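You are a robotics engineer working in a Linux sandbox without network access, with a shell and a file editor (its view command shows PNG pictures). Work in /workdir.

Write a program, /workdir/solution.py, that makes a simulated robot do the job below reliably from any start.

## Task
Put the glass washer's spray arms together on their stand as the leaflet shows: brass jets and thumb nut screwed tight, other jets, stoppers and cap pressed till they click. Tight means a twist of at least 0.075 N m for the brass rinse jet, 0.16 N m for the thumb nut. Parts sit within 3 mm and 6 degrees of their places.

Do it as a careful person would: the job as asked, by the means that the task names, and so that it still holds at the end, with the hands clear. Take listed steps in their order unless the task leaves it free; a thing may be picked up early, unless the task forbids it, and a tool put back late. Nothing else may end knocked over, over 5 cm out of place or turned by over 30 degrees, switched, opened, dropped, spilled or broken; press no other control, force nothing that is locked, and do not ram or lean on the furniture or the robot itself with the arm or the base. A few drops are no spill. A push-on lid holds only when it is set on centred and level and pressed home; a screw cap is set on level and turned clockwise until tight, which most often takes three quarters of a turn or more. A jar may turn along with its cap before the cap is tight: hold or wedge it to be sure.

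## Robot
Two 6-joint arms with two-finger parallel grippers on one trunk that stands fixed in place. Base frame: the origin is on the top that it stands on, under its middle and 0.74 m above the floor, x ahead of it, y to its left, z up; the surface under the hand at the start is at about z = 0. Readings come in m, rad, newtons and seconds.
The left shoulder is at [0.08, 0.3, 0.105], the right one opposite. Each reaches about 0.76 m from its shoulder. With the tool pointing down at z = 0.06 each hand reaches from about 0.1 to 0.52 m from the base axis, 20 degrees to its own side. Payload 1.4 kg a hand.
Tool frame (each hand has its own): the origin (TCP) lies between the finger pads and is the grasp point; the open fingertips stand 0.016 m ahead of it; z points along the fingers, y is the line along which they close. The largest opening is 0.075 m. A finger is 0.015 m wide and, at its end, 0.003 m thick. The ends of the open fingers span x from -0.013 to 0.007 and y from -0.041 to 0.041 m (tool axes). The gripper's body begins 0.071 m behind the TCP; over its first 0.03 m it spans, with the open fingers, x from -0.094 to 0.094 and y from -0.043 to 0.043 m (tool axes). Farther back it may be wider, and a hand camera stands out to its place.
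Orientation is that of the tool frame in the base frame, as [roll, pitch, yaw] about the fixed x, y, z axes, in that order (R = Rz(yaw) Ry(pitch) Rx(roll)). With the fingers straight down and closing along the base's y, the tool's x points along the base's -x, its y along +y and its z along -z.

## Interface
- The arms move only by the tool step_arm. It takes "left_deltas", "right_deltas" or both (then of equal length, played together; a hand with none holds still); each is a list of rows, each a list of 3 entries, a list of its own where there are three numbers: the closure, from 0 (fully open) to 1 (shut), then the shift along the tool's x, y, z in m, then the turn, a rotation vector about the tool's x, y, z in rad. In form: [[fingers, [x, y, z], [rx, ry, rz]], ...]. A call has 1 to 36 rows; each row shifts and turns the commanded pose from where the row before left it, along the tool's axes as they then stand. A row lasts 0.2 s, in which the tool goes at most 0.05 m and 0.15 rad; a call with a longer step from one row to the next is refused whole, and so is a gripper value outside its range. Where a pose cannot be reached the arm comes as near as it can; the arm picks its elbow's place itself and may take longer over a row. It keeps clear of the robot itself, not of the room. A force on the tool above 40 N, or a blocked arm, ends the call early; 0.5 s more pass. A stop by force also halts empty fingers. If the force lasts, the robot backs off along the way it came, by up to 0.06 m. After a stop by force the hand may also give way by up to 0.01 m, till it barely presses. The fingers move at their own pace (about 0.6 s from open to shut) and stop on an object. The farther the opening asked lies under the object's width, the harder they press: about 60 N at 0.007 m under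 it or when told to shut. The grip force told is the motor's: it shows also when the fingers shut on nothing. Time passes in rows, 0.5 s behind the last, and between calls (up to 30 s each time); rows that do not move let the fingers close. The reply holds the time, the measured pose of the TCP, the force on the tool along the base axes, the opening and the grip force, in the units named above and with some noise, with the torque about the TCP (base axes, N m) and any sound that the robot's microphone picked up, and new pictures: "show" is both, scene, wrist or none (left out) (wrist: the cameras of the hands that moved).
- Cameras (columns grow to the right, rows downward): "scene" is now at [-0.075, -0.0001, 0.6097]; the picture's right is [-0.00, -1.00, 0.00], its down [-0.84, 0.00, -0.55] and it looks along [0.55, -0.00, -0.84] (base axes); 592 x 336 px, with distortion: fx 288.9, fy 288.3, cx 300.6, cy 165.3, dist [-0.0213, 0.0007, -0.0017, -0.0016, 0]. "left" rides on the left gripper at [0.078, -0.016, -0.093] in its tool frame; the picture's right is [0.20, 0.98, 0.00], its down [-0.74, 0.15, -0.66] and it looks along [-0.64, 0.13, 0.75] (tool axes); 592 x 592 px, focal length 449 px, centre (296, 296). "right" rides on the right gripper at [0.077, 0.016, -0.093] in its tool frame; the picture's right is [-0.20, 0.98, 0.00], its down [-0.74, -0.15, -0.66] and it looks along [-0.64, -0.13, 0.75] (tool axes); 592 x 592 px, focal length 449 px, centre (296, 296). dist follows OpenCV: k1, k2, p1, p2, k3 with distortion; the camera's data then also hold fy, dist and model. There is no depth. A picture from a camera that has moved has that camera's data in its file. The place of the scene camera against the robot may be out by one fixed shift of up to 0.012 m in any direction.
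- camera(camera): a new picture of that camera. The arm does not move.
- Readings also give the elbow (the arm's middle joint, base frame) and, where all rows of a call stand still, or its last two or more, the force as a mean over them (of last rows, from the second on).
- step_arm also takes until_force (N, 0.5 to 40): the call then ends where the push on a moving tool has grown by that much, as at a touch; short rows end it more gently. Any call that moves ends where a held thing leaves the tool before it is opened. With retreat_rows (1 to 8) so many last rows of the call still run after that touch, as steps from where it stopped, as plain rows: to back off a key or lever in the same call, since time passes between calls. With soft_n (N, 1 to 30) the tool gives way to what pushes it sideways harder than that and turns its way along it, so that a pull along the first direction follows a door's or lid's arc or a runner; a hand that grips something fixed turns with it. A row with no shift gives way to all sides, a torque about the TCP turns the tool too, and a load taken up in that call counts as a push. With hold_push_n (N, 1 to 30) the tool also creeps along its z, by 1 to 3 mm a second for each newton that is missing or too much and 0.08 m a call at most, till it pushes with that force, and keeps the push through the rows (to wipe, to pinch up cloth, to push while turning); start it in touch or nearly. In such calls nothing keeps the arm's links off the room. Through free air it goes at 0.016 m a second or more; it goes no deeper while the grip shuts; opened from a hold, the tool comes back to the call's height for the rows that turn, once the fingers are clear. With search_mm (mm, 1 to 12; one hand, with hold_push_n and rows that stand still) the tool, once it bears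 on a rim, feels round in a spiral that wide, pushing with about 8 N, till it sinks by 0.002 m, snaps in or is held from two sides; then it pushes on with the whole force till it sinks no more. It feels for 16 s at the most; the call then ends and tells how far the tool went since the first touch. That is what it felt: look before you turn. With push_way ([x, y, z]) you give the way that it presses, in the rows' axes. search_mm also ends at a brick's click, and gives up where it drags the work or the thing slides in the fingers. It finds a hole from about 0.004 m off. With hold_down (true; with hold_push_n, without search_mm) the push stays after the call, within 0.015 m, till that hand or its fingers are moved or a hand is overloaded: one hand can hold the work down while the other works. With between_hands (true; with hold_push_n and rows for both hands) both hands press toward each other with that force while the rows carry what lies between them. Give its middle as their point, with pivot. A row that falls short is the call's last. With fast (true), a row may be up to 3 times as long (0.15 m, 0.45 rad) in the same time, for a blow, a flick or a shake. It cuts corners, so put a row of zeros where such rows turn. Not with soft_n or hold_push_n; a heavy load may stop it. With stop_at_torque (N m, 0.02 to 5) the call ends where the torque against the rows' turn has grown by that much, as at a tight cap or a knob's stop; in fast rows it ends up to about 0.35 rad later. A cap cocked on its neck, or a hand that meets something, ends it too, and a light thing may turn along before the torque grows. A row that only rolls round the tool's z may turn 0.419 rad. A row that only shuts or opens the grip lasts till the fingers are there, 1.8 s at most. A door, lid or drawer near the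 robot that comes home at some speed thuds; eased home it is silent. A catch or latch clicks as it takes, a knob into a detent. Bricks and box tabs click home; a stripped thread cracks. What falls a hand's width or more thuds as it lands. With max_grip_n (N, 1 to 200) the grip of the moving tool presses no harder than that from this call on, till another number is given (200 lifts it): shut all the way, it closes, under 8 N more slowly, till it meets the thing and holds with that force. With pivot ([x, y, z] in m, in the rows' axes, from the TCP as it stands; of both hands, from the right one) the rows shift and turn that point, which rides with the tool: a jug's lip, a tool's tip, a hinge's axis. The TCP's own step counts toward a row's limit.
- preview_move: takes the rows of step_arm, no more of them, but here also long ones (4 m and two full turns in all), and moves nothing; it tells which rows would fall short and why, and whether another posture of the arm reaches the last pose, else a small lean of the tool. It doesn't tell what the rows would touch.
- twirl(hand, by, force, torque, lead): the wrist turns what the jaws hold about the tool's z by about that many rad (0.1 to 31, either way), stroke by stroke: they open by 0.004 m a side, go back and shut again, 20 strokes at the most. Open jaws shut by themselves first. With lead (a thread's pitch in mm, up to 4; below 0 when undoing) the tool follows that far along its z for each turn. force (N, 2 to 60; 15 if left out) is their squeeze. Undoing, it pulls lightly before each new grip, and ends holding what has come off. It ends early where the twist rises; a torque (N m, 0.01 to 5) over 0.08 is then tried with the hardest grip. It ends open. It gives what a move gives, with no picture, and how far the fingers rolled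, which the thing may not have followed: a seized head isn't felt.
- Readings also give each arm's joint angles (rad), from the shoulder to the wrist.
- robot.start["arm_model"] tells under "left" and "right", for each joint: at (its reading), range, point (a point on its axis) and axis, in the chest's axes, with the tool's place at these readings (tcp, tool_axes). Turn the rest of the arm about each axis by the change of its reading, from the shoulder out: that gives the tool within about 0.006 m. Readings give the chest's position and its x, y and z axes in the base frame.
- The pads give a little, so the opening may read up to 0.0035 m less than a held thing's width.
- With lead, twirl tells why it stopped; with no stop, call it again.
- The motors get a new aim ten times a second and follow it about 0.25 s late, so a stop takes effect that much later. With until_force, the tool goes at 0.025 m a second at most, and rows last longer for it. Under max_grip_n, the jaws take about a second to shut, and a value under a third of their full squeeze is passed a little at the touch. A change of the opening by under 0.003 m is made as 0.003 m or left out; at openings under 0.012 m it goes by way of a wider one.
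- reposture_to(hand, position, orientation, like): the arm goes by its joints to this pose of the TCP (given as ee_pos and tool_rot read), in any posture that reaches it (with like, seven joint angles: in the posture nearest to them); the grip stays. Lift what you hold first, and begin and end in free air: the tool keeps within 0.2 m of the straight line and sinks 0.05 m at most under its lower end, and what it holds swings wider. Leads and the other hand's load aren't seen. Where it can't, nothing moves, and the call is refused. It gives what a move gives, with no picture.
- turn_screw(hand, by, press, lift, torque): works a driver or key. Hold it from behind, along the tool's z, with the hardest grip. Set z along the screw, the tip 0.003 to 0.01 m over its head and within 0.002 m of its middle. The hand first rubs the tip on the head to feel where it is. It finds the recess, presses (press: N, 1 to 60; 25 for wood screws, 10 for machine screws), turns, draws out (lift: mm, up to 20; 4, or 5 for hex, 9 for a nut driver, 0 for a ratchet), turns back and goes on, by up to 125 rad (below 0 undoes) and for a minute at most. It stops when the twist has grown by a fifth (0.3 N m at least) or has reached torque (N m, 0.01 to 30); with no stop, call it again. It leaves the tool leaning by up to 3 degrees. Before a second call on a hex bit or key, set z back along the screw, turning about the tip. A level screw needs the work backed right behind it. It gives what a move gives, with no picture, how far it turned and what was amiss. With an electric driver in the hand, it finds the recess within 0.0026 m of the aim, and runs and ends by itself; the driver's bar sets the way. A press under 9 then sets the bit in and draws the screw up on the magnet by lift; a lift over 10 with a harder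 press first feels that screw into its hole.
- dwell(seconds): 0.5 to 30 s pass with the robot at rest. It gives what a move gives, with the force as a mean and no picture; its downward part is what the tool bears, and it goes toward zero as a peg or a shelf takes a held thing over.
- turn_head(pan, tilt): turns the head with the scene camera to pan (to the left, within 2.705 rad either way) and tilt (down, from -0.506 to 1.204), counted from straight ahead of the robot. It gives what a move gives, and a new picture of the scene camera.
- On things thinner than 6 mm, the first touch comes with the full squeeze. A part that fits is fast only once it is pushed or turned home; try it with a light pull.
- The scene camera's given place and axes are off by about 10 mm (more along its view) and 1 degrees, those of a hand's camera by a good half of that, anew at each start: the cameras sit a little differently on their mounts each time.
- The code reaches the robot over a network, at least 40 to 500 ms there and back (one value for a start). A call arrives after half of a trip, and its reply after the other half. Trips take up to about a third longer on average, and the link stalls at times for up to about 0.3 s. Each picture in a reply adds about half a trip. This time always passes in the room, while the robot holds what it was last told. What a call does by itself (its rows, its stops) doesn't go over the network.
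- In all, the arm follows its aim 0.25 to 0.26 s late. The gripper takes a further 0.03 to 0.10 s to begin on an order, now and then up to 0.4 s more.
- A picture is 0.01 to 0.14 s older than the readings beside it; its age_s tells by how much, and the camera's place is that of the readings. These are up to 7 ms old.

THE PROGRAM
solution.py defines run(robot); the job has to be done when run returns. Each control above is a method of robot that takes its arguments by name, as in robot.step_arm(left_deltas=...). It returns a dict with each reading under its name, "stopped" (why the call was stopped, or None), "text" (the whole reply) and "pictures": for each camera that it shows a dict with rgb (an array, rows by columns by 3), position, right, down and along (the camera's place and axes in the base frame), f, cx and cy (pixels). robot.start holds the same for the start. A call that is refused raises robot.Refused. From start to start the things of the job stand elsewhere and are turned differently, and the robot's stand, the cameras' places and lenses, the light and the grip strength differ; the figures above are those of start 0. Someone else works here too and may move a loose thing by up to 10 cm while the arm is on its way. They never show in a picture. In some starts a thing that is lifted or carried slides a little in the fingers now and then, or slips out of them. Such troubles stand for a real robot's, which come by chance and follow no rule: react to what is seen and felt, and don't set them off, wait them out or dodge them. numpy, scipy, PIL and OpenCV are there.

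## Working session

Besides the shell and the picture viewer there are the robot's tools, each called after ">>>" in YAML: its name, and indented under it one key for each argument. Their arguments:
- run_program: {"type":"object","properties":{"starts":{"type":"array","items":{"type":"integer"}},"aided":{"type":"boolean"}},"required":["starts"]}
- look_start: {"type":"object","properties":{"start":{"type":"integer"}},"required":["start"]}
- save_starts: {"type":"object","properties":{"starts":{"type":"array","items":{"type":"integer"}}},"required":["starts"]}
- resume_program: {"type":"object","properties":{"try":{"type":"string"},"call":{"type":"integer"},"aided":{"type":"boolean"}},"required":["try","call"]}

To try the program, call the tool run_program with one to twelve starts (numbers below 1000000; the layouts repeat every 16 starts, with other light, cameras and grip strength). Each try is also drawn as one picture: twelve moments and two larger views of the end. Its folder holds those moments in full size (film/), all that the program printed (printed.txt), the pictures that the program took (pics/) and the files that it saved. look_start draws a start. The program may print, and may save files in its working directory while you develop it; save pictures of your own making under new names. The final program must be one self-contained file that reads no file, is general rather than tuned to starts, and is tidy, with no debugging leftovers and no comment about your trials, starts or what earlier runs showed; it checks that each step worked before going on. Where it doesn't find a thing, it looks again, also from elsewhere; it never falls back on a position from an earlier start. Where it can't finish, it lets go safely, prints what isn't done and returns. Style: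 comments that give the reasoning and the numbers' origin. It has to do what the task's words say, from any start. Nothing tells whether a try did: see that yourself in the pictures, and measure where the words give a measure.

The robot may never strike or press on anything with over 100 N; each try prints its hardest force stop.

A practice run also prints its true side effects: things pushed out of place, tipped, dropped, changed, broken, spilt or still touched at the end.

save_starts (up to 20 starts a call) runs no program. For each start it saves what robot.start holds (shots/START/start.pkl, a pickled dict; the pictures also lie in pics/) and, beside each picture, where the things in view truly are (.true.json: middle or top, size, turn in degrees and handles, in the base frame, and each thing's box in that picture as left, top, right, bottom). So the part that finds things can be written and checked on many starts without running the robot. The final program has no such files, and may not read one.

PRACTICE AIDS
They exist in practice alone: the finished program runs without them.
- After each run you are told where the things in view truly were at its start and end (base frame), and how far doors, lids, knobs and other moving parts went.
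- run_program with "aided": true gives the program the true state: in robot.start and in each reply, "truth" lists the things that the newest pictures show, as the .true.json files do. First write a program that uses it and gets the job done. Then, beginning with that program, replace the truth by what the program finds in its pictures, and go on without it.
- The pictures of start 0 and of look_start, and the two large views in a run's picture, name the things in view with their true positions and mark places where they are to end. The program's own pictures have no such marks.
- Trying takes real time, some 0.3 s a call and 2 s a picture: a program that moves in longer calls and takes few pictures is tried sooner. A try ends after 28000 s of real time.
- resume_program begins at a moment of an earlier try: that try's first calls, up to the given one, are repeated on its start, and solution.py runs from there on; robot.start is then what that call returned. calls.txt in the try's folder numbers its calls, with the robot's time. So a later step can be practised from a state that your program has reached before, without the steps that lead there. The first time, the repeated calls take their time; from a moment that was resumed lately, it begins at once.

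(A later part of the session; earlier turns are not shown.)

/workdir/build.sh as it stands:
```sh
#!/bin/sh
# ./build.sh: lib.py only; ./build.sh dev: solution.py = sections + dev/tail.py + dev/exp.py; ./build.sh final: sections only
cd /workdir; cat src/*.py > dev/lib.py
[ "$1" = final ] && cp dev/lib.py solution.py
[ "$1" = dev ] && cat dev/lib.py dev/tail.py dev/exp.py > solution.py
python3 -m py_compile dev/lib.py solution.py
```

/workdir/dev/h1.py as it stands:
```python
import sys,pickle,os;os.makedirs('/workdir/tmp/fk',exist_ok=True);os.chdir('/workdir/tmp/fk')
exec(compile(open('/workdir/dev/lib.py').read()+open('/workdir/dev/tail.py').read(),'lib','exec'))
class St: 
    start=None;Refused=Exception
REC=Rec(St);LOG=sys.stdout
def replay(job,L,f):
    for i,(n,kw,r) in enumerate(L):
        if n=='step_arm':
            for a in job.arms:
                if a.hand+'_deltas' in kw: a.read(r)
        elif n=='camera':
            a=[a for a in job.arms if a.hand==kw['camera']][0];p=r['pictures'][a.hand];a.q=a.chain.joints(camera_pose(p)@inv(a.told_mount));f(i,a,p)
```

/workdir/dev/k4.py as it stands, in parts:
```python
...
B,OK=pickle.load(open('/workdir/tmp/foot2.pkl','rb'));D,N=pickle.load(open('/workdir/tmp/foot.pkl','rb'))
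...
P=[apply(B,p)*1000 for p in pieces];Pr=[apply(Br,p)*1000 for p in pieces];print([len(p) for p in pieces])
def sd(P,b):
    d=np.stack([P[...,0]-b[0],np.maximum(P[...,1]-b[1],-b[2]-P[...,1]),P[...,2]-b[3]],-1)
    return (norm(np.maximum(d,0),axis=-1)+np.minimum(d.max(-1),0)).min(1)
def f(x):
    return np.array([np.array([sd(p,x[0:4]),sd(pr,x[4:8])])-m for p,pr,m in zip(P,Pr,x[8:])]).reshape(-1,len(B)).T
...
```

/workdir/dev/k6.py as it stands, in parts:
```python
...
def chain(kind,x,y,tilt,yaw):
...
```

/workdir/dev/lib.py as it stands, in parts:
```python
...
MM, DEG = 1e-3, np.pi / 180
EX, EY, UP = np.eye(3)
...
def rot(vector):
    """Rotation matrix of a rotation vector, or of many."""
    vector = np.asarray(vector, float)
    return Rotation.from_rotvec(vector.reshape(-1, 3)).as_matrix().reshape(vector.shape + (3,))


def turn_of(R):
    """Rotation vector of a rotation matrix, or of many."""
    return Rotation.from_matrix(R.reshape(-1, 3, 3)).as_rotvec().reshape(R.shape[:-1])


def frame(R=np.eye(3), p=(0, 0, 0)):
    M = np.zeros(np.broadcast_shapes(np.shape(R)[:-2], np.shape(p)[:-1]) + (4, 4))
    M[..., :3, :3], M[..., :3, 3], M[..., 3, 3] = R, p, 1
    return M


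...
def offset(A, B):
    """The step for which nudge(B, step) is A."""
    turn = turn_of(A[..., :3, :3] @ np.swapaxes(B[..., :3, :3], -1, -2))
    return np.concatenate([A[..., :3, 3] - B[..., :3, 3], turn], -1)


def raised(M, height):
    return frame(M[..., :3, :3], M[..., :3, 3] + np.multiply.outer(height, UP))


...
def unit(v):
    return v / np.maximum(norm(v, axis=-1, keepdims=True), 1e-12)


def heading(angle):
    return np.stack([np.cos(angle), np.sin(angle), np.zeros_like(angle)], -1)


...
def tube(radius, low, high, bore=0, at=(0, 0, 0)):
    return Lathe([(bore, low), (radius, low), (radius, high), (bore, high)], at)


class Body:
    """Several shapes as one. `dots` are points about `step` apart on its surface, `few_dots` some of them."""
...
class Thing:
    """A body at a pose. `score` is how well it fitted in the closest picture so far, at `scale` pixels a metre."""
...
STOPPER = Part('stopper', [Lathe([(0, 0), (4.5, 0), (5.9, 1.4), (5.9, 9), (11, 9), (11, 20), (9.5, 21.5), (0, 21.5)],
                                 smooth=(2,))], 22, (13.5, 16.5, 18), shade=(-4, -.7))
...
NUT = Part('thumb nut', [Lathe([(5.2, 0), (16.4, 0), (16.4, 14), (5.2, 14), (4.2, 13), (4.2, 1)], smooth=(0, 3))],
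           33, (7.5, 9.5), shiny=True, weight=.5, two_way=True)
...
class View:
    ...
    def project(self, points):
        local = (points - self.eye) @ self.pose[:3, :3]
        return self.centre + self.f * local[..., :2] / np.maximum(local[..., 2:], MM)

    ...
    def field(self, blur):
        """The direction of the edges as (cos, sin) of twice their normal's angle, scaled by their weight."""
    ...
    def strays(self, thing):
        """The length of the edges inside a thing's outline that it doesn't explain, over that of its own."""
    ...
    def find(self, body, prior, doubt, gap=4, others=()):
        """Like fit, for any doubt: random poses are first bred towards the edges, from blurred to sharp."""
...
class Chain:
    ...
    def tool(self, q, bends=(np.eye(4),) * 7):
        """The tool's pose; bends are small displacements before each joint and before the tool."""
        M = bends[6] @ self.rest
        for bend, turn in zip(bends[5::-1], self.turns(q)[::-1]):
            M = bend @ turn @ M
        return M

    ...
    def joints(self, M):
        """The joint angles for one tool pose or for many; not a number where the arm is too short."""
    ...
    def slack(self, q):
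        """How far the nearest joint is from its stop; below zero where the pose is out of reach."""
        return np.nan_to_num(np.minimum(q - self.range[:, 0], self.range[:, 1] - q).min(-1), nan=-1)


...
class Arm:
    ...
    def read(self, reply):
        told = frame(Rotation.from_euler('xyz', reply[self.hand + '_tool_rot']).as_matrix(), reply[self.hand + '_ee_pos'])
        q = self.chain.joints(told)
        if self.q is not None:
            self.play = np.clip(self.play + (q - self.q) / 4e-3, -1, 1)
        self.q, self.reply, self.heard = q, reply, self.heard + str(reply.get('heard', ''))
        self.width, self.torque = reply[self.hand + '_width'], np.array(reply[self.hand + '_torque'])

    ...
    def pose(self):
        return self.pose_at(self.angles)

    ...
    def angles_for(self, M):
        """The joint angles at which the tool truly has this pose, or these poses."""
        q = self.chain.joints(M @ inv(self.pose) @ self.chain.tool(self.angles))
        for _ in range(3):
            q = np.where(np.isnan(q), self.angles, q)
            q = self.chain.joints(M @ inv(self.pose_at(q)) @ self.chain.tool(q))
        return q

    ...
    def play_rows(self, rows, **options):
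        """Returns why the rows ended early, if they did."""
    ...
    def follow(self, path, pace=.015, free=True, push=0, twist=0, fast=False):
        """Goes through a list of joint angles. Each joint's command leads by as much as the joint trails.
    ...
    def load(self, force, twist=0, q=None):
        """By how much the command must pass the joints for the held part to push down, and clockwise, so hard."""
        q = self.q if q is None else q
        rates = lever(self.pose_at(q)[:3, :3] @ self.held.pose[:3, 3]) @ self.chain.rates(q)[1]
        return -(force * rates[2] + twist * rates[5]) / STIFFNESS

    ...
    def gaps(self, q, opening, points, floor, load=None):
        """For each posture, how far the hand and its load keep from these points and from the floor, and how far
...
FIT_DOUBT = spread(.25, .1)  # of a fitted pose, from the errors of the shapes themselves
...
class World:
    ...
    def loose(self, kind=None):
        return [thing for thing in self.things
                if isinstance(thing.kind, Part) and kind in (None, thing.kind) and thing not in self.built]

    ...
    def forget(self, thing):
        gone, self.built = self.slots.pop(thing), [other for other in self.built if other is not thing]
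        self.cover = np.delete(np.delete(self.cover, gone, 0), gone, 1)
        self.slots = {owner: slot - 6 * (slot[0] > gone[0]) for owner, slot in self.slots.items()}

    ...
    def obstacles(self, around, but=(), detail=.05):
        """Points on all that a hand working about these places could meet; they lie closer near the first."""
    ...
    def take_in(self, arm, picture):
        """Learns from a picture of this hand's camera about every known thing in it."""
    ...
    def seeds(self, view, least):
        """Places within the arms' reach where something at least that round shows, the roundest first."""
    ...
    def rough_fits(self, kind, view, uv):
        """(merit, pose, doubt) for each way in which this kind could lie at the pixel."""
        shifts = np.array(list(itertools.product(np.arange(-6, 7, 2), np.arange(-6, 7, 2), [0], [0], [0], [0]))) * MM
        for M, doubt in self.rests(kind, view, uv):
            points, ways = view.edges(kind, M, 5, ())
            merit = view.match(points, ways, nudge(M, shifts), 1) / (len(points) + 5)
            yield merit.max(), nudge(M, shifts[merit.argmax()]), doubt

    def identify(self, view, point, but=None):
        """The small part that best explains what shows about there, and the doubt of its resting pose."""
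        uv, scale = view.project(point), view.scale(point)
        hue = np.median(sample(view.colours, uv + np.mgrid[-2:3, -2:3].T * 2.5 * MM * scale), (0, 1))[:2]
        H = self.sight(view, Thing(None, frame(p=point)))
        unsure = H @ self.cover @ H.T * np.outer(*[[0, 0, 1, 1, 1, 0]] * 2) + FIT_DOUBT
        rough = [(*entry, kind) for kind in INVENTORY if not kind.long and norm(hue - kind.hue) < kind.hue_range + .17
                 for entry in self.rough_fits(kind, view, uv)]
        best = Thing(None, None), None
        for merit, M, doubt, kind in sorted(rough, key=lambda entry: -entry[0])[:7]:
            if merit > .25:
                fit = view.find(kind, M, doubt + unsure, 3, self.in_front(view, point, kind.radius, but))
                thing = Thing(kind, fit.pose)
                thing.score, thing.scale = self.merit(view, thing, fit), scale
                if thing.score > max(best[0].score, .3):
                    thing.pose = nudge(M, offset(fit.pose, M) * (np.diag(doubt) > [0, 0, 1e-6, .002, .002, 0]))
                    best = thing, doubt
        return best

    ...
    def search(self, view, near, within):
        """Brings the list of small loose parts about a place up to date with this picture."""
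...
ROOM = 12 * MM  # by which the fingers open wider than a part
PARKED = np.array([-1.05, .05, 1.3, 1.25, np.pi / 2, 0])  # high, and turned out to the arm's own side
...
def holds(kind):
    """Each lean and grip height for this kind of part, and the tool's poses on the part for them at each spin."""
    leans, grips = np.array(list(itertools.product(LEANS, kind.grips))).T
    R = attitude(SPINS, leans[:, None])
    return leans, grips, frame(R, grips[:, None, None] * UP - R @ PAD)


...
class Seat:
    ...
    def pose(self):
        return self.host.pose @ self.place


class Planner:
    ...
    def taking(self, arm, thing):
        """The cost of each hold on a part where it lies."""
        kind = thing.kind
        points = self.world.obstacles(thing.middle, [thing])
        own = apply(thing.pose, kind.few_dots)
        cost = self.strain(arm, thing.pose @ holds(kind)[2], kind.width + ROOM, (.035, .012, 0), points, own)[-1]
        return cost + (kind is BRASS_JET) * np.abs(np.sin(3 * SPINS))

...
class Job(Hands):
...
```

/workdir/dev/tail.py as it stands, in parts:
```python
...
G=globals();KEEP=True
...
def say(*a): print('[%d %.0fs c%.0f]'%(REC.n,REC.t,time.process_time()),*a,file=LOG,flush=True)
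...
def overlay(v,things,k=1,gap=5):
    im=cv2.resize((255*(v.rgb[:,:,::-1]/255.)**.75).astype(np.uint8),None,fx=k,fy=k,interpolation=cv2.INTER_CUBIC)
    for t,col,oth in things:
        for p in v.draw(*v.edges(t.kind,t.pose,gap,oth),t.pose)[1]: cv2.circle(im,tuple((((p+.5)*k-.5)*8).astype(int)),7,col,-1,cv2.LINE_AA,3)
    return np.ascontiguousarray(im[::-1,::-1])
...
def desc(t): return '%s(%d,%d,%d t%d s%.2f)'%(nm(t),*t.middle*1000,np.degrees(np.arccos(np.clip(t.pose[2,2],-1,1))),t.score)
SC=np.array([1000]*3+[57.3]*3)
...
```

View /workdir/tmp/m1.png

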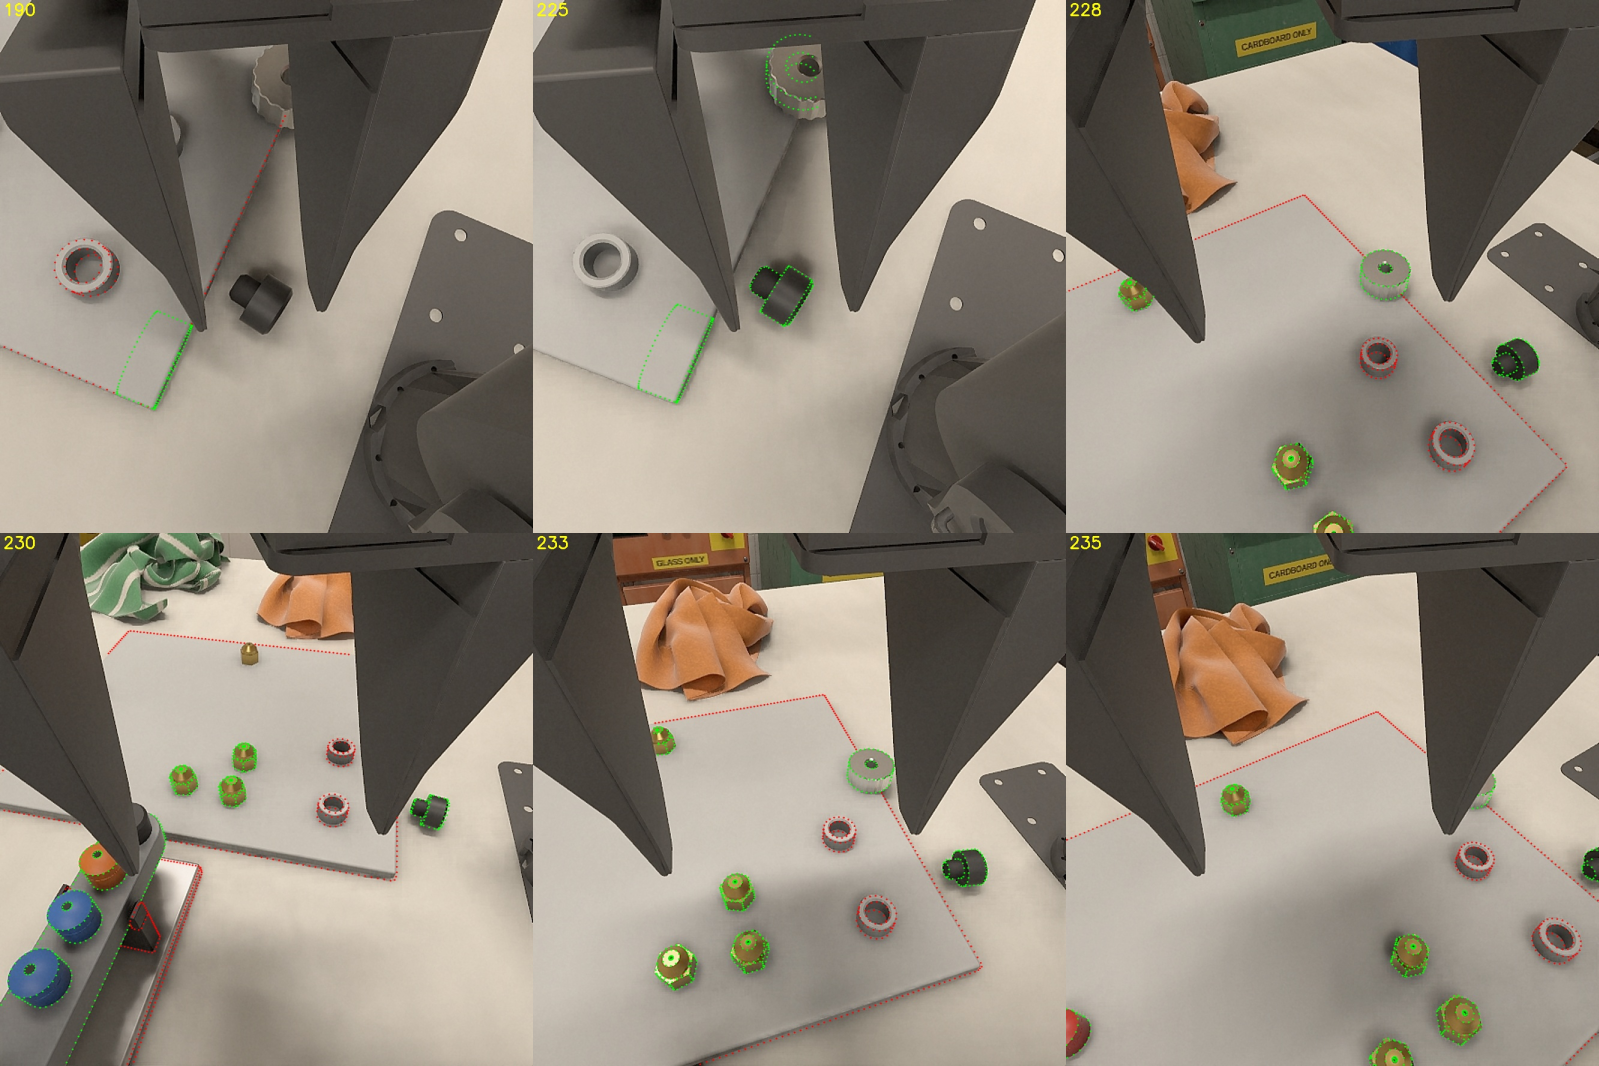

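```bash
cd /workdir && cat > dev/k5.py <<'E'
src=open('/workdir/dev/k4.py').read();exec(src[:src.index('def f(x)')])
def hull(P,pts):
    E=np.unique(ConvexHull(pts).equations.round(7),axis=0);E=E[E[:,2]>-.9];return (P.astype(np.float32)@E[:,:3].T+E[:,3]).max(-1).min(1)
ring=heading(np.arange(16)*np.pi/8)
def f(x):
    tent=np.vstack([list(itertools.product((-x[0],x[0]),(-x[1],x[1]),(-10,x[2]))),x[3]*ring+x[4]*UP])
    return np.array([np.array([hull(p,tent),sd(pr,[x[5],x[6],x[6],x[7]])])-m for p,pr,m in zip([P[i] for i in (0,1,2,3,5)],[Pr[i] for i in (0,1,2,3,5)],x[8:])]).reshape(-1,len(B)).T
rng=np.random.default_rng(0)
for t in range(3):
    x0=np.r_[36,100,5,40,65,50,30,145,[10]*5]+rng.normal(0,3,13)
    r=least_squares(lambda x:np.r_[f(x).min(1),(x-x0)/10],x0,loss='soft_l1',f_scale=3,max_nfev=25,diff_step=.02);x=r.x;e=f(x)
    print('%.0f'%r.cost,x.round().astype(int),'sd %.1f'%e.min(1).std(),np.percentile(e.min(1),[1,5,95,99]).round(),np.bincount(e.argmin(1)),flush=True)
m=e.min(1);q=c.joints(frame(B[:,:3,:3],B[:,:3,3]+[.06,-.3,0]))
for k in np.r_[np.argsort(m)[:8],np.argsort(m)[-8:]]: print('%.0f'%m[k],e[k].argmin(),e[k].round().astype(int),(B[k,:3,3]*1000).round(),B[k,:3,2],q[k])
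r=norm(B[:,:2,3],axis=1)+(B[:,2,3]>.02)
for k in np.argsort(r)[:12]: print('%.0f'%m[k],(B[k,:3,3]*1000).round(),B[k,:3,2],B[k,:3,0],q[k])
E
timeout 550 python3 dev/k5.py
```

```text
[22, 50, 72, 89, 109, 24]
2433 [ 47 119  58  53  87  74  34 168 -10 -12 -12 -10 -15] sd 5.3 [-16. -10.   7.  13.] [53 12 31  5 49 98  2  8 17 77]
2516 [ 67 138  63  65 127  93  52 183 -30 -44 -31 -30 -34] sd 5.3 [-16.  -9.   8.  13.] [57 12  0  0 84 94  4  7 27 67]
2455 [ 57 127  60  52 103  81  42 176 -18 -20 -20 -20 -23] sd 5.3 [-16. -10.   7.  13.] [ 55  12  25   3  56 101   2   5  19  74]
-22 5 [ 27  55   8  12   0 -22  17  -6 102 102] [115.  90.  12.] [ 0.07  0.45 -0.89] [-0.24 -0.56  2.84  0.91  1.1   1.47]
-19 8 [ 60 109  40  86  26  68  14  54 -19 -18] [  99. -159.   12.] [ 0.42 -0.63 -0.65] [-1.04 -1.12  3.    0.4   1.53 -0.04]
-17 3 [ -6  -7  -2 -17   8 -17  23  -1  57  32] [52. 64. 12.] [-0.52  0.23 -0.82] [0.06 0.06 2.56 1.08 1.3  0.41]
-17 5 [ 32  45  14   4   6 -17  23   1 108 103] [120.  83.  12.] [ 0.05  0.36 -0.93] [-0.17 -0.58  2.8   0.93  1.2   1.55]
-16 1 [  5 -16   8 -14  16  -8  25   2  45  29] [56. 61. 12.] [-0.35  0.07 -0.93] [ 0.26 -0.16  2.58  1.05  1.41  0.43]
-15 9 [135 104 111  82  94  64  82  50   3 -15] [188. -50.  12.] [ 0.74 -0.03 -0.67] [-0.46 -0.94  2.96  0.34  1.27 -0.29]
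-15 1 [ -5 -15  -2 -10   4  -3  21   6  56  38] [ 71. -22.  20.] [-0.4   0.12 -0.91] [-0.5  -0.09  2.5   1.16  1.65  0.69]
-14 0 [-14  32  -6  39  12  53  23  64  60  21] [ 52. -97.  12.] [-0.04  0.56 -0.83] [-1.31  0.27  2.29  1.16  1.47  0.16]
10 0 [10 56 10 42 13 38 31 55 89 95] [  25. -164.   30.] [-0.36 -0.16 -0.92] [-1.28 -0.4   2.51  0.98  1.97  1.44]
11 0 [11 44 18 31 37 27 56 42 84 52] [ 40. 147.  60.] [-0.15  0.1  -0.98] [ 1.39 -0.46  2.42  1.11  1.41 -1.15]
12 0 [12 42 17 29 37 24 55 35 73 47] [   4. -145.   60.] [-0.15 -0.12 -0.98] [-1.6  -0.5   2.44  1.08  1.72  0.84]
12 0 [12 21 17 23 43 26 56 36 82 21] [29. 99. 60.] [-0.22 -0.19 -0.96] [ 1.02 -0.19  2.35  1.26  1.48  0.29]
14 9 [72 35 78 23 90 22 96 24 87 14] [104. -32. 130.] [ 0.4  -0.12 -0.91] [-0.3  -0.89  2.31  1.29  1.57  0.  ]
14 5 [32 20 22 16 20 14 38 26 26 16] [114.  30.  12.] [-0.04 -0.08 -1.  ] [ 0.54 -0.31  2.57  0.96  1.62 -0.59]
14 0 [14 54 26 56 54 56 71 67 87 15] [ -40. -140.   60.] [-0.12  0.24 -0.96] [-1.58 -0.08  2.24  1.22  1.69 -0.45]
15 9 [47 27 37 19 35 17 49 27 17 15] [124.   8.  12.] [ 0.02  0.02 -1.  ] [ 0.25 -0.4   2.59  0.92  1.55 -0.63]
-15 [ 71. -22.  20.] [-0.4   0.12 -0.91] [-0.33  0.9   0.27] [-0.5  -0.09  2.5   1.16  1.65  0.69]
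-11 [ 75. -23.  20.] [-0.4   0.12 -0.91] [-0.78 -0.56  0.27] [-0.11 -0.08  2.49  1.16  1.49 -0.7 ]
-16 [56. 61. 12.] [-0.35  0.07 -0.93] [-0.91  0.18  0.36] [ 0.26 -0.16  2.58  1.05  1.41  0.43]
-17 [52. 64. 12.] [-0.52  0.23 -0.82] [-0.75  0.34  0.57] [0.06 0.06 2.56 1.08 1.3  0.41]
-2 [32. 76. 12.] [-0.42 -0.25 -0.87] [-0.75 -0.44  0.49] [0.79 0.08 2.46 1.1  1.44 0.23]
-12 [85. 46. 12.] [-0.29  0.49 -0.82] [-0.42  0.7   0.57] [-0.41  0.03  2.58  1.05  1.23  0.53]
-8 [47. 84. 12.] [-0.27 -0.43 -0.86] [-0.47 -0.72  0.51] [1.03 0.18 2.36 1.13 1.56 0.02]
-9 [ 93. -28.  20.] [-0.4   0.12 -0.91] [-0.22 -0.98 -0.04] [-0.04 -0.15  2.48  1.23  1.46 -1.42]
-8 [ 93. -29.  20.] [-0.4   0.12 -0.91] [ 0.37  0.93 -0.04] [-0.56 -0.14  2.48  1.23  1.68  1.42]
-4 [  -8. -103.   12.] [ 0.09  0.39 -0.92] [0.21 0.89 0.4 ] [-1.73  0.08  2.39  1.09  1.54  0.07]
1 [ 53. -89.  12.] [-0.37  0.41 -0.83] [-0.56  0.62  0.55] [-0.92  0.26  2.3   1.16  1.62 -0.08]
3 [ 65. -81.  12.] [-0.22 -0.02 -0.98] [-0.97 -0.08  0.22] [-0.48 -0.24  2.57  1.01  1.69 -0.55]
```

```bash
cd /workdir && cat > dev/exp.py <<'E'
def experiment(robot):
    import re
    global ROBOT
    start=robot.start;fresh=Job(robot)
    for arm in fresh.arms:
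        high=arm.angles-[0,.3,0,0,0,0];arm.follow(np.vstack([np.linspace(arm.angles,high,8),np.linspace(high,PARKED,30)]),.04)
    job=load('/workdir/runs/027_start3/ck_188_stopper.pkl');w=job.world;P=job.planner;P.failures=[]
    for t in w.loose(): w.forget(t)
    ROBOT=Body([tube(60,0,400)]+[tube(40,0,140,at=(60,y,0)) for y in (300,-300)],10*MM);out=[]
    for name,kind,x,y,tilt,yaw in [('a',STOPPER,139,-322,90,180),('b',STOPPER,153,-293,180,0),('c',NUT,161,-289,23,180),('d',STOPPER,114,-338,180,0),('e',STOPPER,139,-322,180,0)]:
        R=rot(yaw*DEG*UP)@rot(tilt*DEG*EY);p=np.array([x,y,0])*MM;p[2]=-((kind.corners-kind.middle)@R[2]).min();t=Thing(kind,frame(R,p-R@kind.middle))
        for arm,real in zip(job.arms,fresh.arms):
            cost=P.taking(arm,t);le,gr,G=holds(kind);real.opening=kind.width+ROOM;real.play_rows([real.row()]);res=[]
            idx=np.argwhere(np.isfinite(cost)&(gr==kind.grips[0])[:,None])
            for g,s in idx[np.argsort(cost[tuple(idx.T)])][:110]:
                M=t.pose@G[g,s];inward=unit((np.array([.06,-.3,0])-M[:3,3])*[1,1,0])
                qs=arm.angles_for(np.array([raised(M,.03),raised(M,.015),M]+[frame(M[:3,:3],M[:3,3]+inward*d*MM) for d in (3,6,9,12)]))
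                if np.isnan(qs).any(): continue
                way=arm.chain.tool(np.vstack([np.linspace(real.command,qs[0],9),qs[1:]]));S=inv(way[:-1])@way[1:]
                text=robot.preview_move(**{arm.hand+'_deltas':[real.row(s) for s in S]})['text'];m=re.search(r'\(row (\d+): ([^;]*)',text)
                row=int(m.group(1)) if m else 15;res.append((row,cost[g,s],le[g],s,qs[2],m and m.group(2)));out.append((name,arm.hand,way,text))
            say(name,arm.hand,len(idx),np.bincount([r[0] for r in res],minlength=16)[6:],set(r[5] for r in res))
            for r in [r for r in res if r[0]>10][:7]: say('   margin',(r[0]-11)*3,'cost %.1f lean %d spin %d'%(r[1],r[2]/DEG,r[3]*15),r[4])
    pickle.dump(out,open('probe.pkl','wb'))
E
./build.sh dev
```

```text
(no output)
```

>>> run_program:
  starts: [3]

```text
start 3: the program ran to its end; ended at 30 s after 35 calls; force stops 0; side effects: none; picture: runs/029_start3/film.png
truly, at the start (base frame, m): spray arm stand middle [0.325, -0.105, 0.074], turned -90.0 degrees; bearing ring middle [0.357, 0.368, 0.013], turned -112.0 degrees; bearing ring middle [0.303, 0.186, 0.013], turned -114.0 degrees; bearing ring middle [0.37, 0.089, 0.005], turned -126.0 degrees; spacer sleeve middle [0.45, 0.187, 0.019], turned -8.0 degrees; wash arm middle [0.325, 0.335, 0.032], turned 0.0 degrees; rinse arm middle [0.278, 0.209, 0.023], turned -53.0 degrees; drive jet middle [0.264, -0.525, 0.017], turned -55.0 degrees; wash jet middle [0.526, -0.465, 0.009], turned -88.0 degrees; wash jet middle [0.434, -0.526, 0.017], turned 121.0 degrees; wash jet middle [0.369, -0.394, 0.017], turned -7.0 degrees; wash jet middle [0.291, -0.39, 0.017], turned 87.0 degrees; drive jet middle [0.25, -0.308, 0.017],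 turned 10.0 degrees; end stopper middle [0.155, -0.325, 0.011], turned 80.0 degrees; end stopper middle [0.22, -0.37, 0.021], turned -90.0 degrees; brass rinse jet middle [0.292, -0.31, 0.017], turned -90.0 degrees
truly, at the end (base frame, m): spray arm stand middle [0.325, -0.105, 0.074], turned -90.0 degrees; bearing ring middle [0.357, 0.368, 0.013], turned -112.0 degrees; bearing ring middle [0.303, 0.186, 0.013], turned -114.0 degrees; bearing ring middle [0.37, 0.089, 0.005], turned -126.0 degrees; spacer sleeve middle [0.45, 0.187, 0.019], turned -8.0 degrees; wash arm middle [0.325, 0.335, 0.032], turned 0.0 degrees; rinse arm middle [0.278, 0.209, 0.023], turned -53.0 degrees; drive jet middle [0.264, -0.525, 0.017], turned -55.0 degrees; wash jet middle [0.526, -0.465, 0.009], turned -88.0 degrees; wash jet middle [0.434, -0.526, 0.017], turned 121.0 degrees; wash jet middle [0.369, -0.394, 0.017], turned -7.0 degrees; wash jet middle [0.291, -0.39, 0.017], turned 87.0 degrees; drive jet middle [0.25, -0.308, 0.017], turned 10.0 degrees; end stopper middle [0.155, -0.325, 0.011], turned 80.0 degrees; end stopper middle [0.22, -0.37, 0.021], turned -90.0 degrees; brass rinse jet middle [0.292, -0.31, 0.017], turned -90.0 degrees
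```

```bash
cd /workdir && cut -c1-200 runs/029_start3/log.txt
```

```text
[190 12s c3] a right 1 [0 0 1 0 0 0 0 0 0 0] {"the arm would meet the robot's body"}
[191 13s c3] a left 0 [0 0 0 0 0 0 0 0 0 0] set()
[192 15s c3] b right 0 [0 0 0 0 0 0 0 0 0 0] set()
[193 16s c4] b left 0 [0 0 0 0 0 0 0 0 0 0] set()
[200 17s c4] c right 6 [0 0 1 0 1 0 0 2 1 1] {None, "the arm would meet the robot's body"}
[200 17s c4]    margin 12 cost 2.6 lean -50 spin 165 [-0.14  0.11  2.35  1.1   1.44  0.07]
[200 17s c4]    margin 9 cost 3.2 lean -40 spin 150 [-0.34 -0.08  2.46  1.03  1.35  0.11]
[200 17s c4]    margin 6 cost 4.7 lean -50 spin 195 [0.25 0.12 2.33 1.11 1.66 0.08]
[200 17s c4]    margin 6 cost 6.2 lean -29 spin 135 [-0.53 -0.29  2.57  0.98  1.27  0.18]
[201 20s c4] c left 0 [0 0 0 0 0 0 0 0 0 0] set()
[212 22s c5] d right 10 [0 1 9 0 0 0 0 0 0 0] {"the arm would meet the robot's body"}
[213 26s c5] d left 0 [0 0 0 0 0 0 0 0 0 0] set()
[220 27s c5] e right 6 [0 0 2 0 1 0 0 0 0 3] {None, "the arm would meet the robot's body"}
[220 27s c5]    margin 12 cost 0.5 lean 170 spin 60 [-0.64 -0.35  2.59  1.01  1.52  0.43]
[220 27s c5]    margin 12 cost 1.0 lean 160 spin 60 [-0.7  -0.14  2.52  1.03  1.47  0.35]
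[220 27s c5]    margin 12 cost 1.4 lean 160 spin 45 [-0.55 -0.1   2.49  1.04  1.51  0.25]
[221 30s c5] e left 0 [0 0 0 0 0 0 0 0 0 0] set()
[221 30s c5] end
```

```bash
cd /workdir && cat > dev/k7.py <<'E'
exec(open('/workdir/dev/h1.py').read())
job=load('/workdir/runs/027_start3/ck_188_stopper.pkl');w=job.world;P=job.planner;P.failures=[]
print([desc(t) for t in w.loose()],w.boards[1].pose[:3,3],turn_of(w.boards[1].pose[:3,:3]))
for t in w.loose(): w.forget(t)
FULL=ROBOT
kind,x,y,tilt,yaw=STOPPER,139,-322,90,170
R=rot(yaw*DEG*UP)@rot(tilt*DEG*EY);p=np.array([x,y,0])*MM;p[2]=-((kind.corners-kind.middle)@R[2]).min();t=Thing(kind,frame(R,p-R@kind.middle))
le,gr,G=holds(kind);pts=w.obstacles(t.middle)
for arm in job.arms:
  M=t.pose@G
  for g,s in np.argwhere((M[...,2,2]<-.45)&(np.abs(M[...,2,1])<.6)&(gr==kind.grips[1])[:,None]):
    q=arm.angles_for(M[g,s][None]);sl=arm.chain.slack(q)[0]
    if sl<0: continue
    ROBOT=Body([tube(1,0,4)]);a=arm.gaps(q,.034,pts,w.floor);ROBOT=FULL;b=arm.gaps(q,.034,pts[:1]+1,w.floor)
    print(arm.hand,'lean %d spin %d slack %.2f gap %.1f height %.1f robot %.1f'%(le[g]/DEG,s*15,sl,a[0][0]*1000,a[1][0]*1000,b[0][0]*1000),q[0])
E
python3 dev/k7.py
```

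```text
['rinse arm(277,212,21 t1 s0.42)', 'brass jet(278,-346,17 t0 s0.60)', 'brass jet(279,-310,17 t0 s0.00)', 'red cap(437,-409,15 t0 s0.55)', 'brass jet(316,-313,17 t0 s0.00)', 'sleeve(454,184,18 t0 s0.00)', 'sleeve(363,86,10 t0 s0.00)', 'stopper(141,-320,10 t0 s0.00)', 'brass jet(310,-495,17 t0 s0.37)'] [ 0.31 -0.4  -0.  ] [-0.   -0.   -0.02]
right lean -150 spin 165 slack 0.23 gap -17.2 height -61.1 robot 5.3 [-0.25  0.67  2.17  1.31  1.52 -0.24]
right lean -150 spin 180 slack 0.24 gap -14.2 height -52.2 robot 9.4 [-0.2   0.66  2.18  1.3   1.61  0.02]
right lean -150 spin 195 slack 0.23 gap -13.8 height -61.1 robot 7.5 [-0.15  0.67  2.18  1.3   1.69  0.27]
right lean -140 spin 150 slack 0.25 gap -15.8 height -51.0 robot 5.4 [-0.37  0.55  2.22  1.28  1.41 -0.5 ]
right lean -140 spin 165 slack 0.29 gap -13.1 height -44.5 robot 8.1 [-0.29  0.5   2.24  1.24  1.51 -0.25]
right lean -140 spin 180 slack 0.31 gap -12.3 height -35.1 robot 10.1 [-0.2   0.48  2.25  1.23  1.6   0.01]
right lean -140 spin 195 slack 0.30 gap -14.5 height -44.6 robot 10.7 [-0.12  0.49  2.25  1.23  1.7   0.27]
right lean -140 spin 210 slack 0.27 gap -14.0 height -51.0 robot 8.2 [-0.04  0.55  2.23  1.27  1.79  0.53]
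right lean -130 spin 150 slack 0.31 gap -13.4 height -35.3 robot 8.0 [-0.44  0.4   2.28  1.23  1.38 -0.52]
right lean -130 spin 165 slack 0.36 gap -14.1 height -27.0 robot 5.6 [-0.33  0.32  2.32  1.18  1.49 -0.26]
right lean -130 spin 180 slack 0.37 gap -8.6 height -16.9 robot 0.0 [-0.21  0.29  2.33  1.16  1.6   0.  ]
right lean -130 spin 195 slack 0.37 gap -9.2 height -27.0 robot 3.0 [-0.08  0.31  2.33  1.17  1.72  0.27]
right lean -130 spin 210 slack 0.33 gap -12.1 height -35.3 robot 9.4 [0.03 0.39 2.31 1.21 1.82 0.53]
right lean -119 spin 150 slack 0.36 gap -11.3 height -19.1 robot 0.6 [-0.52  0.24  2.35  1.18  1.34 -0.54]
right lean -119 spin 165 slack 0.41 gap -3.4 height -9.0 robot -13.5 [-0.37  0.13  2.39  1.13  1.46 -0.28]
right lean -119 spin 180 slack 0.43 gap 2.1 height 1.7 robot -17.5 [-0.21  0.09  2.41  1.1   1.6  -0.  ]
right lean -119 spin 195 slack 0.42 gap -4.4 height -9.0 robot -9.4 [-0.04  0.12  2.41  1.11  1.74  0.27]
right lean -119 spin 210 slack 0.38 gap -7.6 height -19.1 robot 2.8 [0.11 0.22 2.38 1.15 1.86 0.55]
right lean -110 spin 150 slack 0.40 gap 0.5 height -4.6 robot -12.1 [-0.61  0.08  2.42  1.13  1.3  -0.58]
right lean -110 spin 165 slack 0.46 gap 9.7 height -0.5 robot -12.6 [-0.43 -0.06  2.47  1.08  1.44 -0.3 ]
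right lean -110 spin 180 slack 0.48 gap 12.7 height 4.4 robot -8.3 [-0.22 -0.11  2.49  1.06  1.6  -0.01]
right lean -110 spin 195 slack 0.47 gap 6.7 height -0.5 robot -17.2 [ 0.   -0.08  2.49  1.07  1.76  0.29]
right lean -110 spin 210 slack 0.43 gap 1.5 height -4.6 robot -7.4 [0.19 0.05 2.46 1.11 1.9  0.58]
right lean -100 spin 150 slack 0.43 gap 13.7 height -4.0 robot -19.3 [-0.72 -0.07  2.49  1.1   1.25 -0.64]
right lean -100 spin 165 slack 0.49 gap 22.5 height 0.2 robot -9.2 [-0.5  -0.25  2.54  1.05  1.4  -0.34]
right lean -100 spin 180 slack 0.49 gap 22.6 height 5.1 robot -10.2 [-0.22 -0.34  2.56  1.03  1.59 -0.02]
right lean -100 spin 195 slack 0.49 gap 17.2 height 0.2 robot -9.0 [ 0.06 -0.28  2.56  1.04  1.79  0.31]
right lean -100 spin 210 slack 0.46 gap 12.6 height -4.0 robot -13.3 [ 0.29 -0.12  2.53  1.08  1.94  0.62]
right lean -90 spin 150 slack 0.45 gap 26.0 height -3.2 robot -13.2 [-0.85 -0.22  2.56  1.09  1.19 -0.71]
right lean -90 spin 165 slack 0.44 gap 26.0 height 1.1 robot -7.3 [-0.59 -0.46  2.61  1.04  1.35 -0.4 ]
right lean -90 spin 180 slack 0.42 gap 26.0 height 6.0 robot -12.4 [-0.24 -0.57  2.64  1.02  1.58 -0.04]
right lean -90 spin 195 slack 0.42 gap 26.0 height 1.0 robot -8.1 [ 0.13 -0.5   2.63  1.03  1.83  0.34]
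right lean -90 spin 210 slack 0.45 gap 23.0 height -3.2 robot -15.4 [ 0.42 -0.28  2.6   1.07  2.    0.69]
right lean -80 spin 150 slack 0.44 gap 26.0 height -4.0 robot -11.4 [-1.01 -0.35  2.62  1.1   1.11 -0.83]
right lean -80 spin 165 slack 0.38 gap 26.0 height 0.2 robot -4.9 [-0.73 -0.66  2.67  1.05  1.27 -0.5 ]
right lean -80 spin 180 slack 0.35 gap 26.0 height 5.1 robot -12.3 [-0.27 -0.82  2.7   1.03  1.57 -0.06]
right lean -80 spin 195 slack 0.36 gap 26.0 height 0.2 robot -7.5 [ 0.24 -0.73  2.7   1.05  1.88  0.41]
right lean -80 spin 210 slack 0.39 gap 26.0 height -4.0 robot -17.7 [ 0.58 -0.44  2.67  1.09  2.07  0.8 ]
right lean -70 spin 150 slack 0.38 gap 26.0 height -4.6 robot -13.8 [-1.21 -0.45  2.67  1.13  1.03 -0.99]
right lean -70 spin 165 slack 0.33 gap 26.0 height -0.5 robot -15.8 [-0.94 -0.84  2.72  1.11  1.16 -0.67]
right lean -70 spin 180 slack 0.30 gap 26.0 height 4.4 robot -14.7 [-0.32 -1.09  2.75  1.08  1.53 -0.11]
right lean -70 spin 195 slack 0.31 gap 26.0 height -0.5 robot -16.7 [ 0.42 -0.95  2.75  1.12  1.98  0.55]
right lean -70 spin 210 slack 0.33 gap 26.0 height -4.6 robot -16.8 [ 0.8  -0.56  2.72  1.15  2.15  0.98]
right lean -59 spin 150 slack 0.34 gap 26.0 height -5.0 robot -15.9 [-1.47 -0.48  2.72  1.19  0.95 -1.24]
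right lean -59 spin 165 slack 0.29 gap 26.0 height -0.9 robot -23.4 [-1.28 -0.93  2.76  1.21  1.01 -1.  ]
right lean -59 spin 180 slack 0.17 gap 26.0 height 3.9 robot -28.6 [-0.49 -1.37  2.79  1.16  1.43 -0.25]
right lean -59 spin 195 slack 0.27 gap 26.0 height -1.0 robot -29.8 [ 0.8  -1.08  2.78  1.26  2.14  0.9 ]
right lean -59 spin 210 slack 0.28 gap 26.0 height -5.1 robot -20.0 [ 1.1  -0.6   2.77  1.24  2.21  1.27]
right lean -50 spin 150 slack 0.27 gap 26.0 height -5.3 robot -18.0 [-1.77 -0.42  2.76  1.27  0.9  -1.56]
right lean -50 spin 165 slack 0.15 gap 26.0 height -1.2 robot -27.6 [-1.79 -0.82  2.8   1.38  0.9  -1.59]
right lean -50 spin 195 slack 0.00 gap 26.0 height -1.3 robot -31.7 [ 1.57 -0.91  2.83  1.53  2.2   1.8 ]
right lean -50 spin 210 slack 0.19 gap 26.0 height -5.3 robot -28.4 [ 1.48 -0.51  2.81  1.34  2.22  1.68]
right lean -40 spin 150 slack 0.16 gap 26.0 height -5.3 robot -22.0 [-2.08 -0.26  2.79  1.32  0.92 -1.9 ]
right lean 29 spin 15 slack 0.03 gap 26.0 height -53.1 robot -29.1 [ 2.99  0.4   2.81  0.91  1.44 -0.19]
right lean 40 spin 15 slack 0.12 gap 26.0 height -36.5 robot -30.2 [ 2.9   0.09  2.87  1.    1.47 -0.22]
right lean 40 spin 30 slack 0.21 gap 26.0 height -43.0 robot -28.5 [ 2.69  0.19  2.85  0.99  1.48 -0.55]
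right lean 50 spin 15 slack 0.16 gap 26.0 height -19.0 robot -29.5 [ 2.79 -0.24  2.9   1.14  1.5  -0.28]
right lean 50 spin 30 slack 0.18 gap 26.0 height -27.3 robot -25.1 [ 2.48 -0.07  2.88  1.1   1.54 -0.67]
right lean 50 spin 330 slack 0.02 gap 26.0 height -27.3 robot -26.4 [-2.56 -0.01  2.82  1.08  1.42  0.91]
right lean 59 spin 15 slack 0.16 gap 26.0 height -1.0 robot -19.0 [ 2.61 -0.57  2.9   1.31  1.54 -0.41]
right lean 59 spin 30 slack 0.18 gap 26.0 height -11.1 robot -28.7 [ 2.2  -0.31  2.88  1.21  1.61 -0.87]
right lean 59 spin 330 slack 0.24 gap 26.0 height -11.1 robot -27.3 [-2.32 -0.21  2.81  1.16  1.4   1.11]
right lean 59 spin 345 slack 0.02 gap 26.0 height -1.0 robot -30.6 [-2.56 -0.48  2.86  1.24  1.4   0.81]
right lean 70 spin 15 slack 0.08 gap 26.0 height -0.5 robot -23.0 [ 2.24 -0.84  2.87  1.46  1.62 -0.74]
right lean 70 spin 30 slack 0.20 gap 26.0 height -4.6 robot -30.8 [ 1.83 -0.48  2.85  1.3   1.68 -1.17]
right lean 70 spin 330 slack 0.27 gap 26.0 height -4.6 robot -22.9 [-2.03 -0.35  2.79  1.22  1.39  1.36]
right lean 70 spin 345 slack 0.21 gap 26.0 height -0.5 robot -27.4 [-2.2  -0.71  2.84  1.33  1.38  1.15]
right lean 80 spin 0 slack 0.04 gap 26.0 height 5.2 robot -28.0 [-1.57 -1.25  2.8   1.49  1.41  1.78]
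right lean 80 spin 15 slack 0.03 gap 26.0 height 0.2 robot -27.6 [ 1.42 -0.99  2.82  1.5   1.73 -1.52]
right lean 80 spin 30 slack 0.19 gap 26.0 height -4.0 robot -29.0 [ 1.41 -0.56  2.81  1.34  1.74 -1.53]
right lean 80 spin 330 slack 0.28 gap 26.0 height -4.0 robot -19.0 [-1.72 -0.41  2.75  1.26  1.4   1.63]
right lean 80 spin 345 slack 0.18 gap 26.0 height 0.2 robot -26.4 [-1.7  -0.82  2.79  1.36  1.4   1.64]
right lean 90 spin 30 slack 0.19 gap 26.0 height -3.2 robot -27.8 [ 1.03 -0.53  2.75  1.34  1.75 -1.86]
right lean 90 spin 330 slack 0.18 gap 26.0 height -3.2 robot -18.0 [-1.43 -0.39  2.69  1.27  1.43  1.88]
left lean -80 spin 210 slack 0.65 gap 26.0 height -4.0 robot -9.1 [1.37 1.09 0.68 0.8  1.57 1.36]
left lean -70 spin 210 slack 0.65 gap 26.0 height -4.6 robot -14.3 [1.42 1.   0.87 0.67 1.77 1.4 ]
left lean -59 spin 210 slack 0.62 gap 26.0 height -5.0 robot -19.2 [1.48 0.96 0.97 0.58 1.97 1.44]
left lean -50 spin 210 slack 0.58 gap 26.0 height -5.2 robot -30.8 [1.54 0.95 1.01 0.53 2.18 1.48]
left lean -40 spin 210 slack 0.55 gap 26.0 height -5.3 robot -28.1 [1.59 0.99 1.01 0.5  2.38 1.51]
left lean 40 spin 30 slack 0.56 gap 26.0 height -43.0 robot -29.3 [ 1.7   1.29  0.63  0.68  2.44 -1.5 ]
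left lean 50 spin 30 slack 0.53 gap 26.0 height -27.3 robot -32.6 [ 1.67  1.15  0.82  0.6   2.25 -1.53]
left lean 59 spin 30 slack 0.49 gap 26.0 height -11.1 robot -25.7 [ 1.63  1.06  0.92  0.58  2.05 -1.56]
left lean 70 spin 30 slack 0.46 gap 26.0 height -4.6 robot -25.7 [ 1.59  1.    0.96  0.6   1.85 -1.6 ]
left lean 80 spin 30 slack 0.42 gap 26.0 height -4.0 robot -29.1 [ 1.53  0.98  0.95  0.65  1.65 -1.64]
left lean 90 spin 30 slack 0.37 gap 26.0 height -3.2 robot -27.7 [ 1.47  0.99  0.88  0.74  1.45 -1.69]
left lean 100 spin 30 slack 0.31 gap 26.0 height -4.0 robot -18.0 [ 1.42  1.06  0.72  0.87  1.25 -1.75]
left lean 110 spin 30 slack 0.23 gap 24.6 height -6.2 robot -17.1 [ 1.36  1.21  0.42  1.1   1.06 -1.83]
```

```bash
cd /workdir && cat > dev/k8.py <<'E'
exec(open('/workdir/dev/h1.py').read())
job=load('/workdir/runs/027_start3/ck_188_stopper.pkl');w=job.world
s,L=pickle.load(open('/workdir/runs/027_start3/log.pkl','rb'));L=L[188:196]
def f(i,a,p):
    print('nominal - mine',offset(a.chain.tool(a.q),a.pose)*SC)
    v=w.take_in(a,p);pt=np.array([.139,-.322,.011]);print(i+189,[(desc(t),'%.2f'%v.fits[t].score) for t in v.fits if t in w.loose()])
    for least in .34,.2: print([(p*1000).round()[:2] for p in w.seeds(v,least) if norm(p-pt)<.03])
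    for t in w.loose(STOPPER): print('identify',desc(t),desc(w.identify(v,t.middle,t)[0]) if w.identify(v,t.middle,t)[0].kind else None)
    uv=v.project(pt);print(sorted([round(x[0],2) for x in w.rough_fits(STOPPER,v,uv)])[::-1][:8])
    for merit,M,doubt in sorted(w.rough_fits(STOPPER,v,uv),key=lambda e:-e[0])[:4]:
        fit=v.find(STOPPER,M,doubt+FIT_DOUBT,3);t=Thing(STOPPER,fit.pose);print(desc(t),'%.2f %.2f strays %.2f merit %.2f'%(fit.score,fit.all_round,v.strays(t),w.merit(v,t,fit)))
    cv2.imwrite('/workdir/tmp/m1.png',cv2.resize(np.hstack([overlay(v,[(t,(0,255,0),())],1)[270:400,230:360],cv2.cvtColor((255*norm(v.field(0),axis=2)).astype(np.uint8),cv2.COLOR_GRAY2BGR)[::-1,::-1][270:400,230:360]]),None,fx=5,fy=5))
replay(job,L[:3],f)
E
python3 dev/k8.py
```

```text
nominal - mine [ 9.08 -7.31 -7.46 -3.11 -1.34 -1.19]
190 [('stopper(141,-320,10 t0 s0.00)', '0.29')]
[array([ 136., -317.]), array([ 140., -322.]), array([ 133., -331.])]
[array([ 136., -317.]), array([ 140., -322.]), array([ 133., -331.]), array([ 148., -345.]), array([ 167., -331.])]
identify stopper(141,-320,10 t0 s0.00) None
[np.float64(0.44), np.float64(0.44), np.float64(0.42), np.float64(0.41), np.float64(0.4), np.float64(0.38), np.float64(0.34), np.float64(0.28)]
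stopper(138,-324,10 t24 s0.00) 0.34 0.23 strays 0.32 merit 0.11
stopper(137,-322,12 t15 s0.00) 0.25 0.20 strays 0.33 merit 0.00
stopper(140,-321,10 t21 s0.00) 0.31 0.22 strays 0.38 merit 0.06
stopper(140,-322,10 t14 s0.00) 0.34 0.26 strays 0.33 merit 0.12
nominal - mine [ 9.84 -8.04 -8.52 -3.06 -1.41 -1.36]
191 [('stopper(141,-320,10 t0 s0.00)', '0.29')]
[array([ 136., -318.]), array([ 140., -322.]), array([ 133., -332.])]
[array([ 136., -318.]), array([ 140., -322.]), array([ 133., -332.]), array([ 149., -345.]), array([ 146., -297.]), array([ 153., -336.]), array([ 167., -330.])]
identify stopper(141,-320,10 t0 s0.00) None
[np.float64(0.44), np.float64(0.43), np.float64(0.42), np.float64(0.42), np.float64(0.4), np.float64(0.37), np.float64(0.36), np.float64(0.3)]
stopper(138,-324,10 t23 s0.00) 0.34 0.23 strays 0.31 merit 0.11
stopper(137,-322,12 t15 s0.00) 0.25 0.19 strays 0.32 merit 0.00
stopper(140,-324,10 t21 s0.00) 0.31 0.20 strays 0.31 merit 0.09
stopper(140,-321,10 t23 s0.00) 0.31 0.21 strays 0.37 merit 0.06
```

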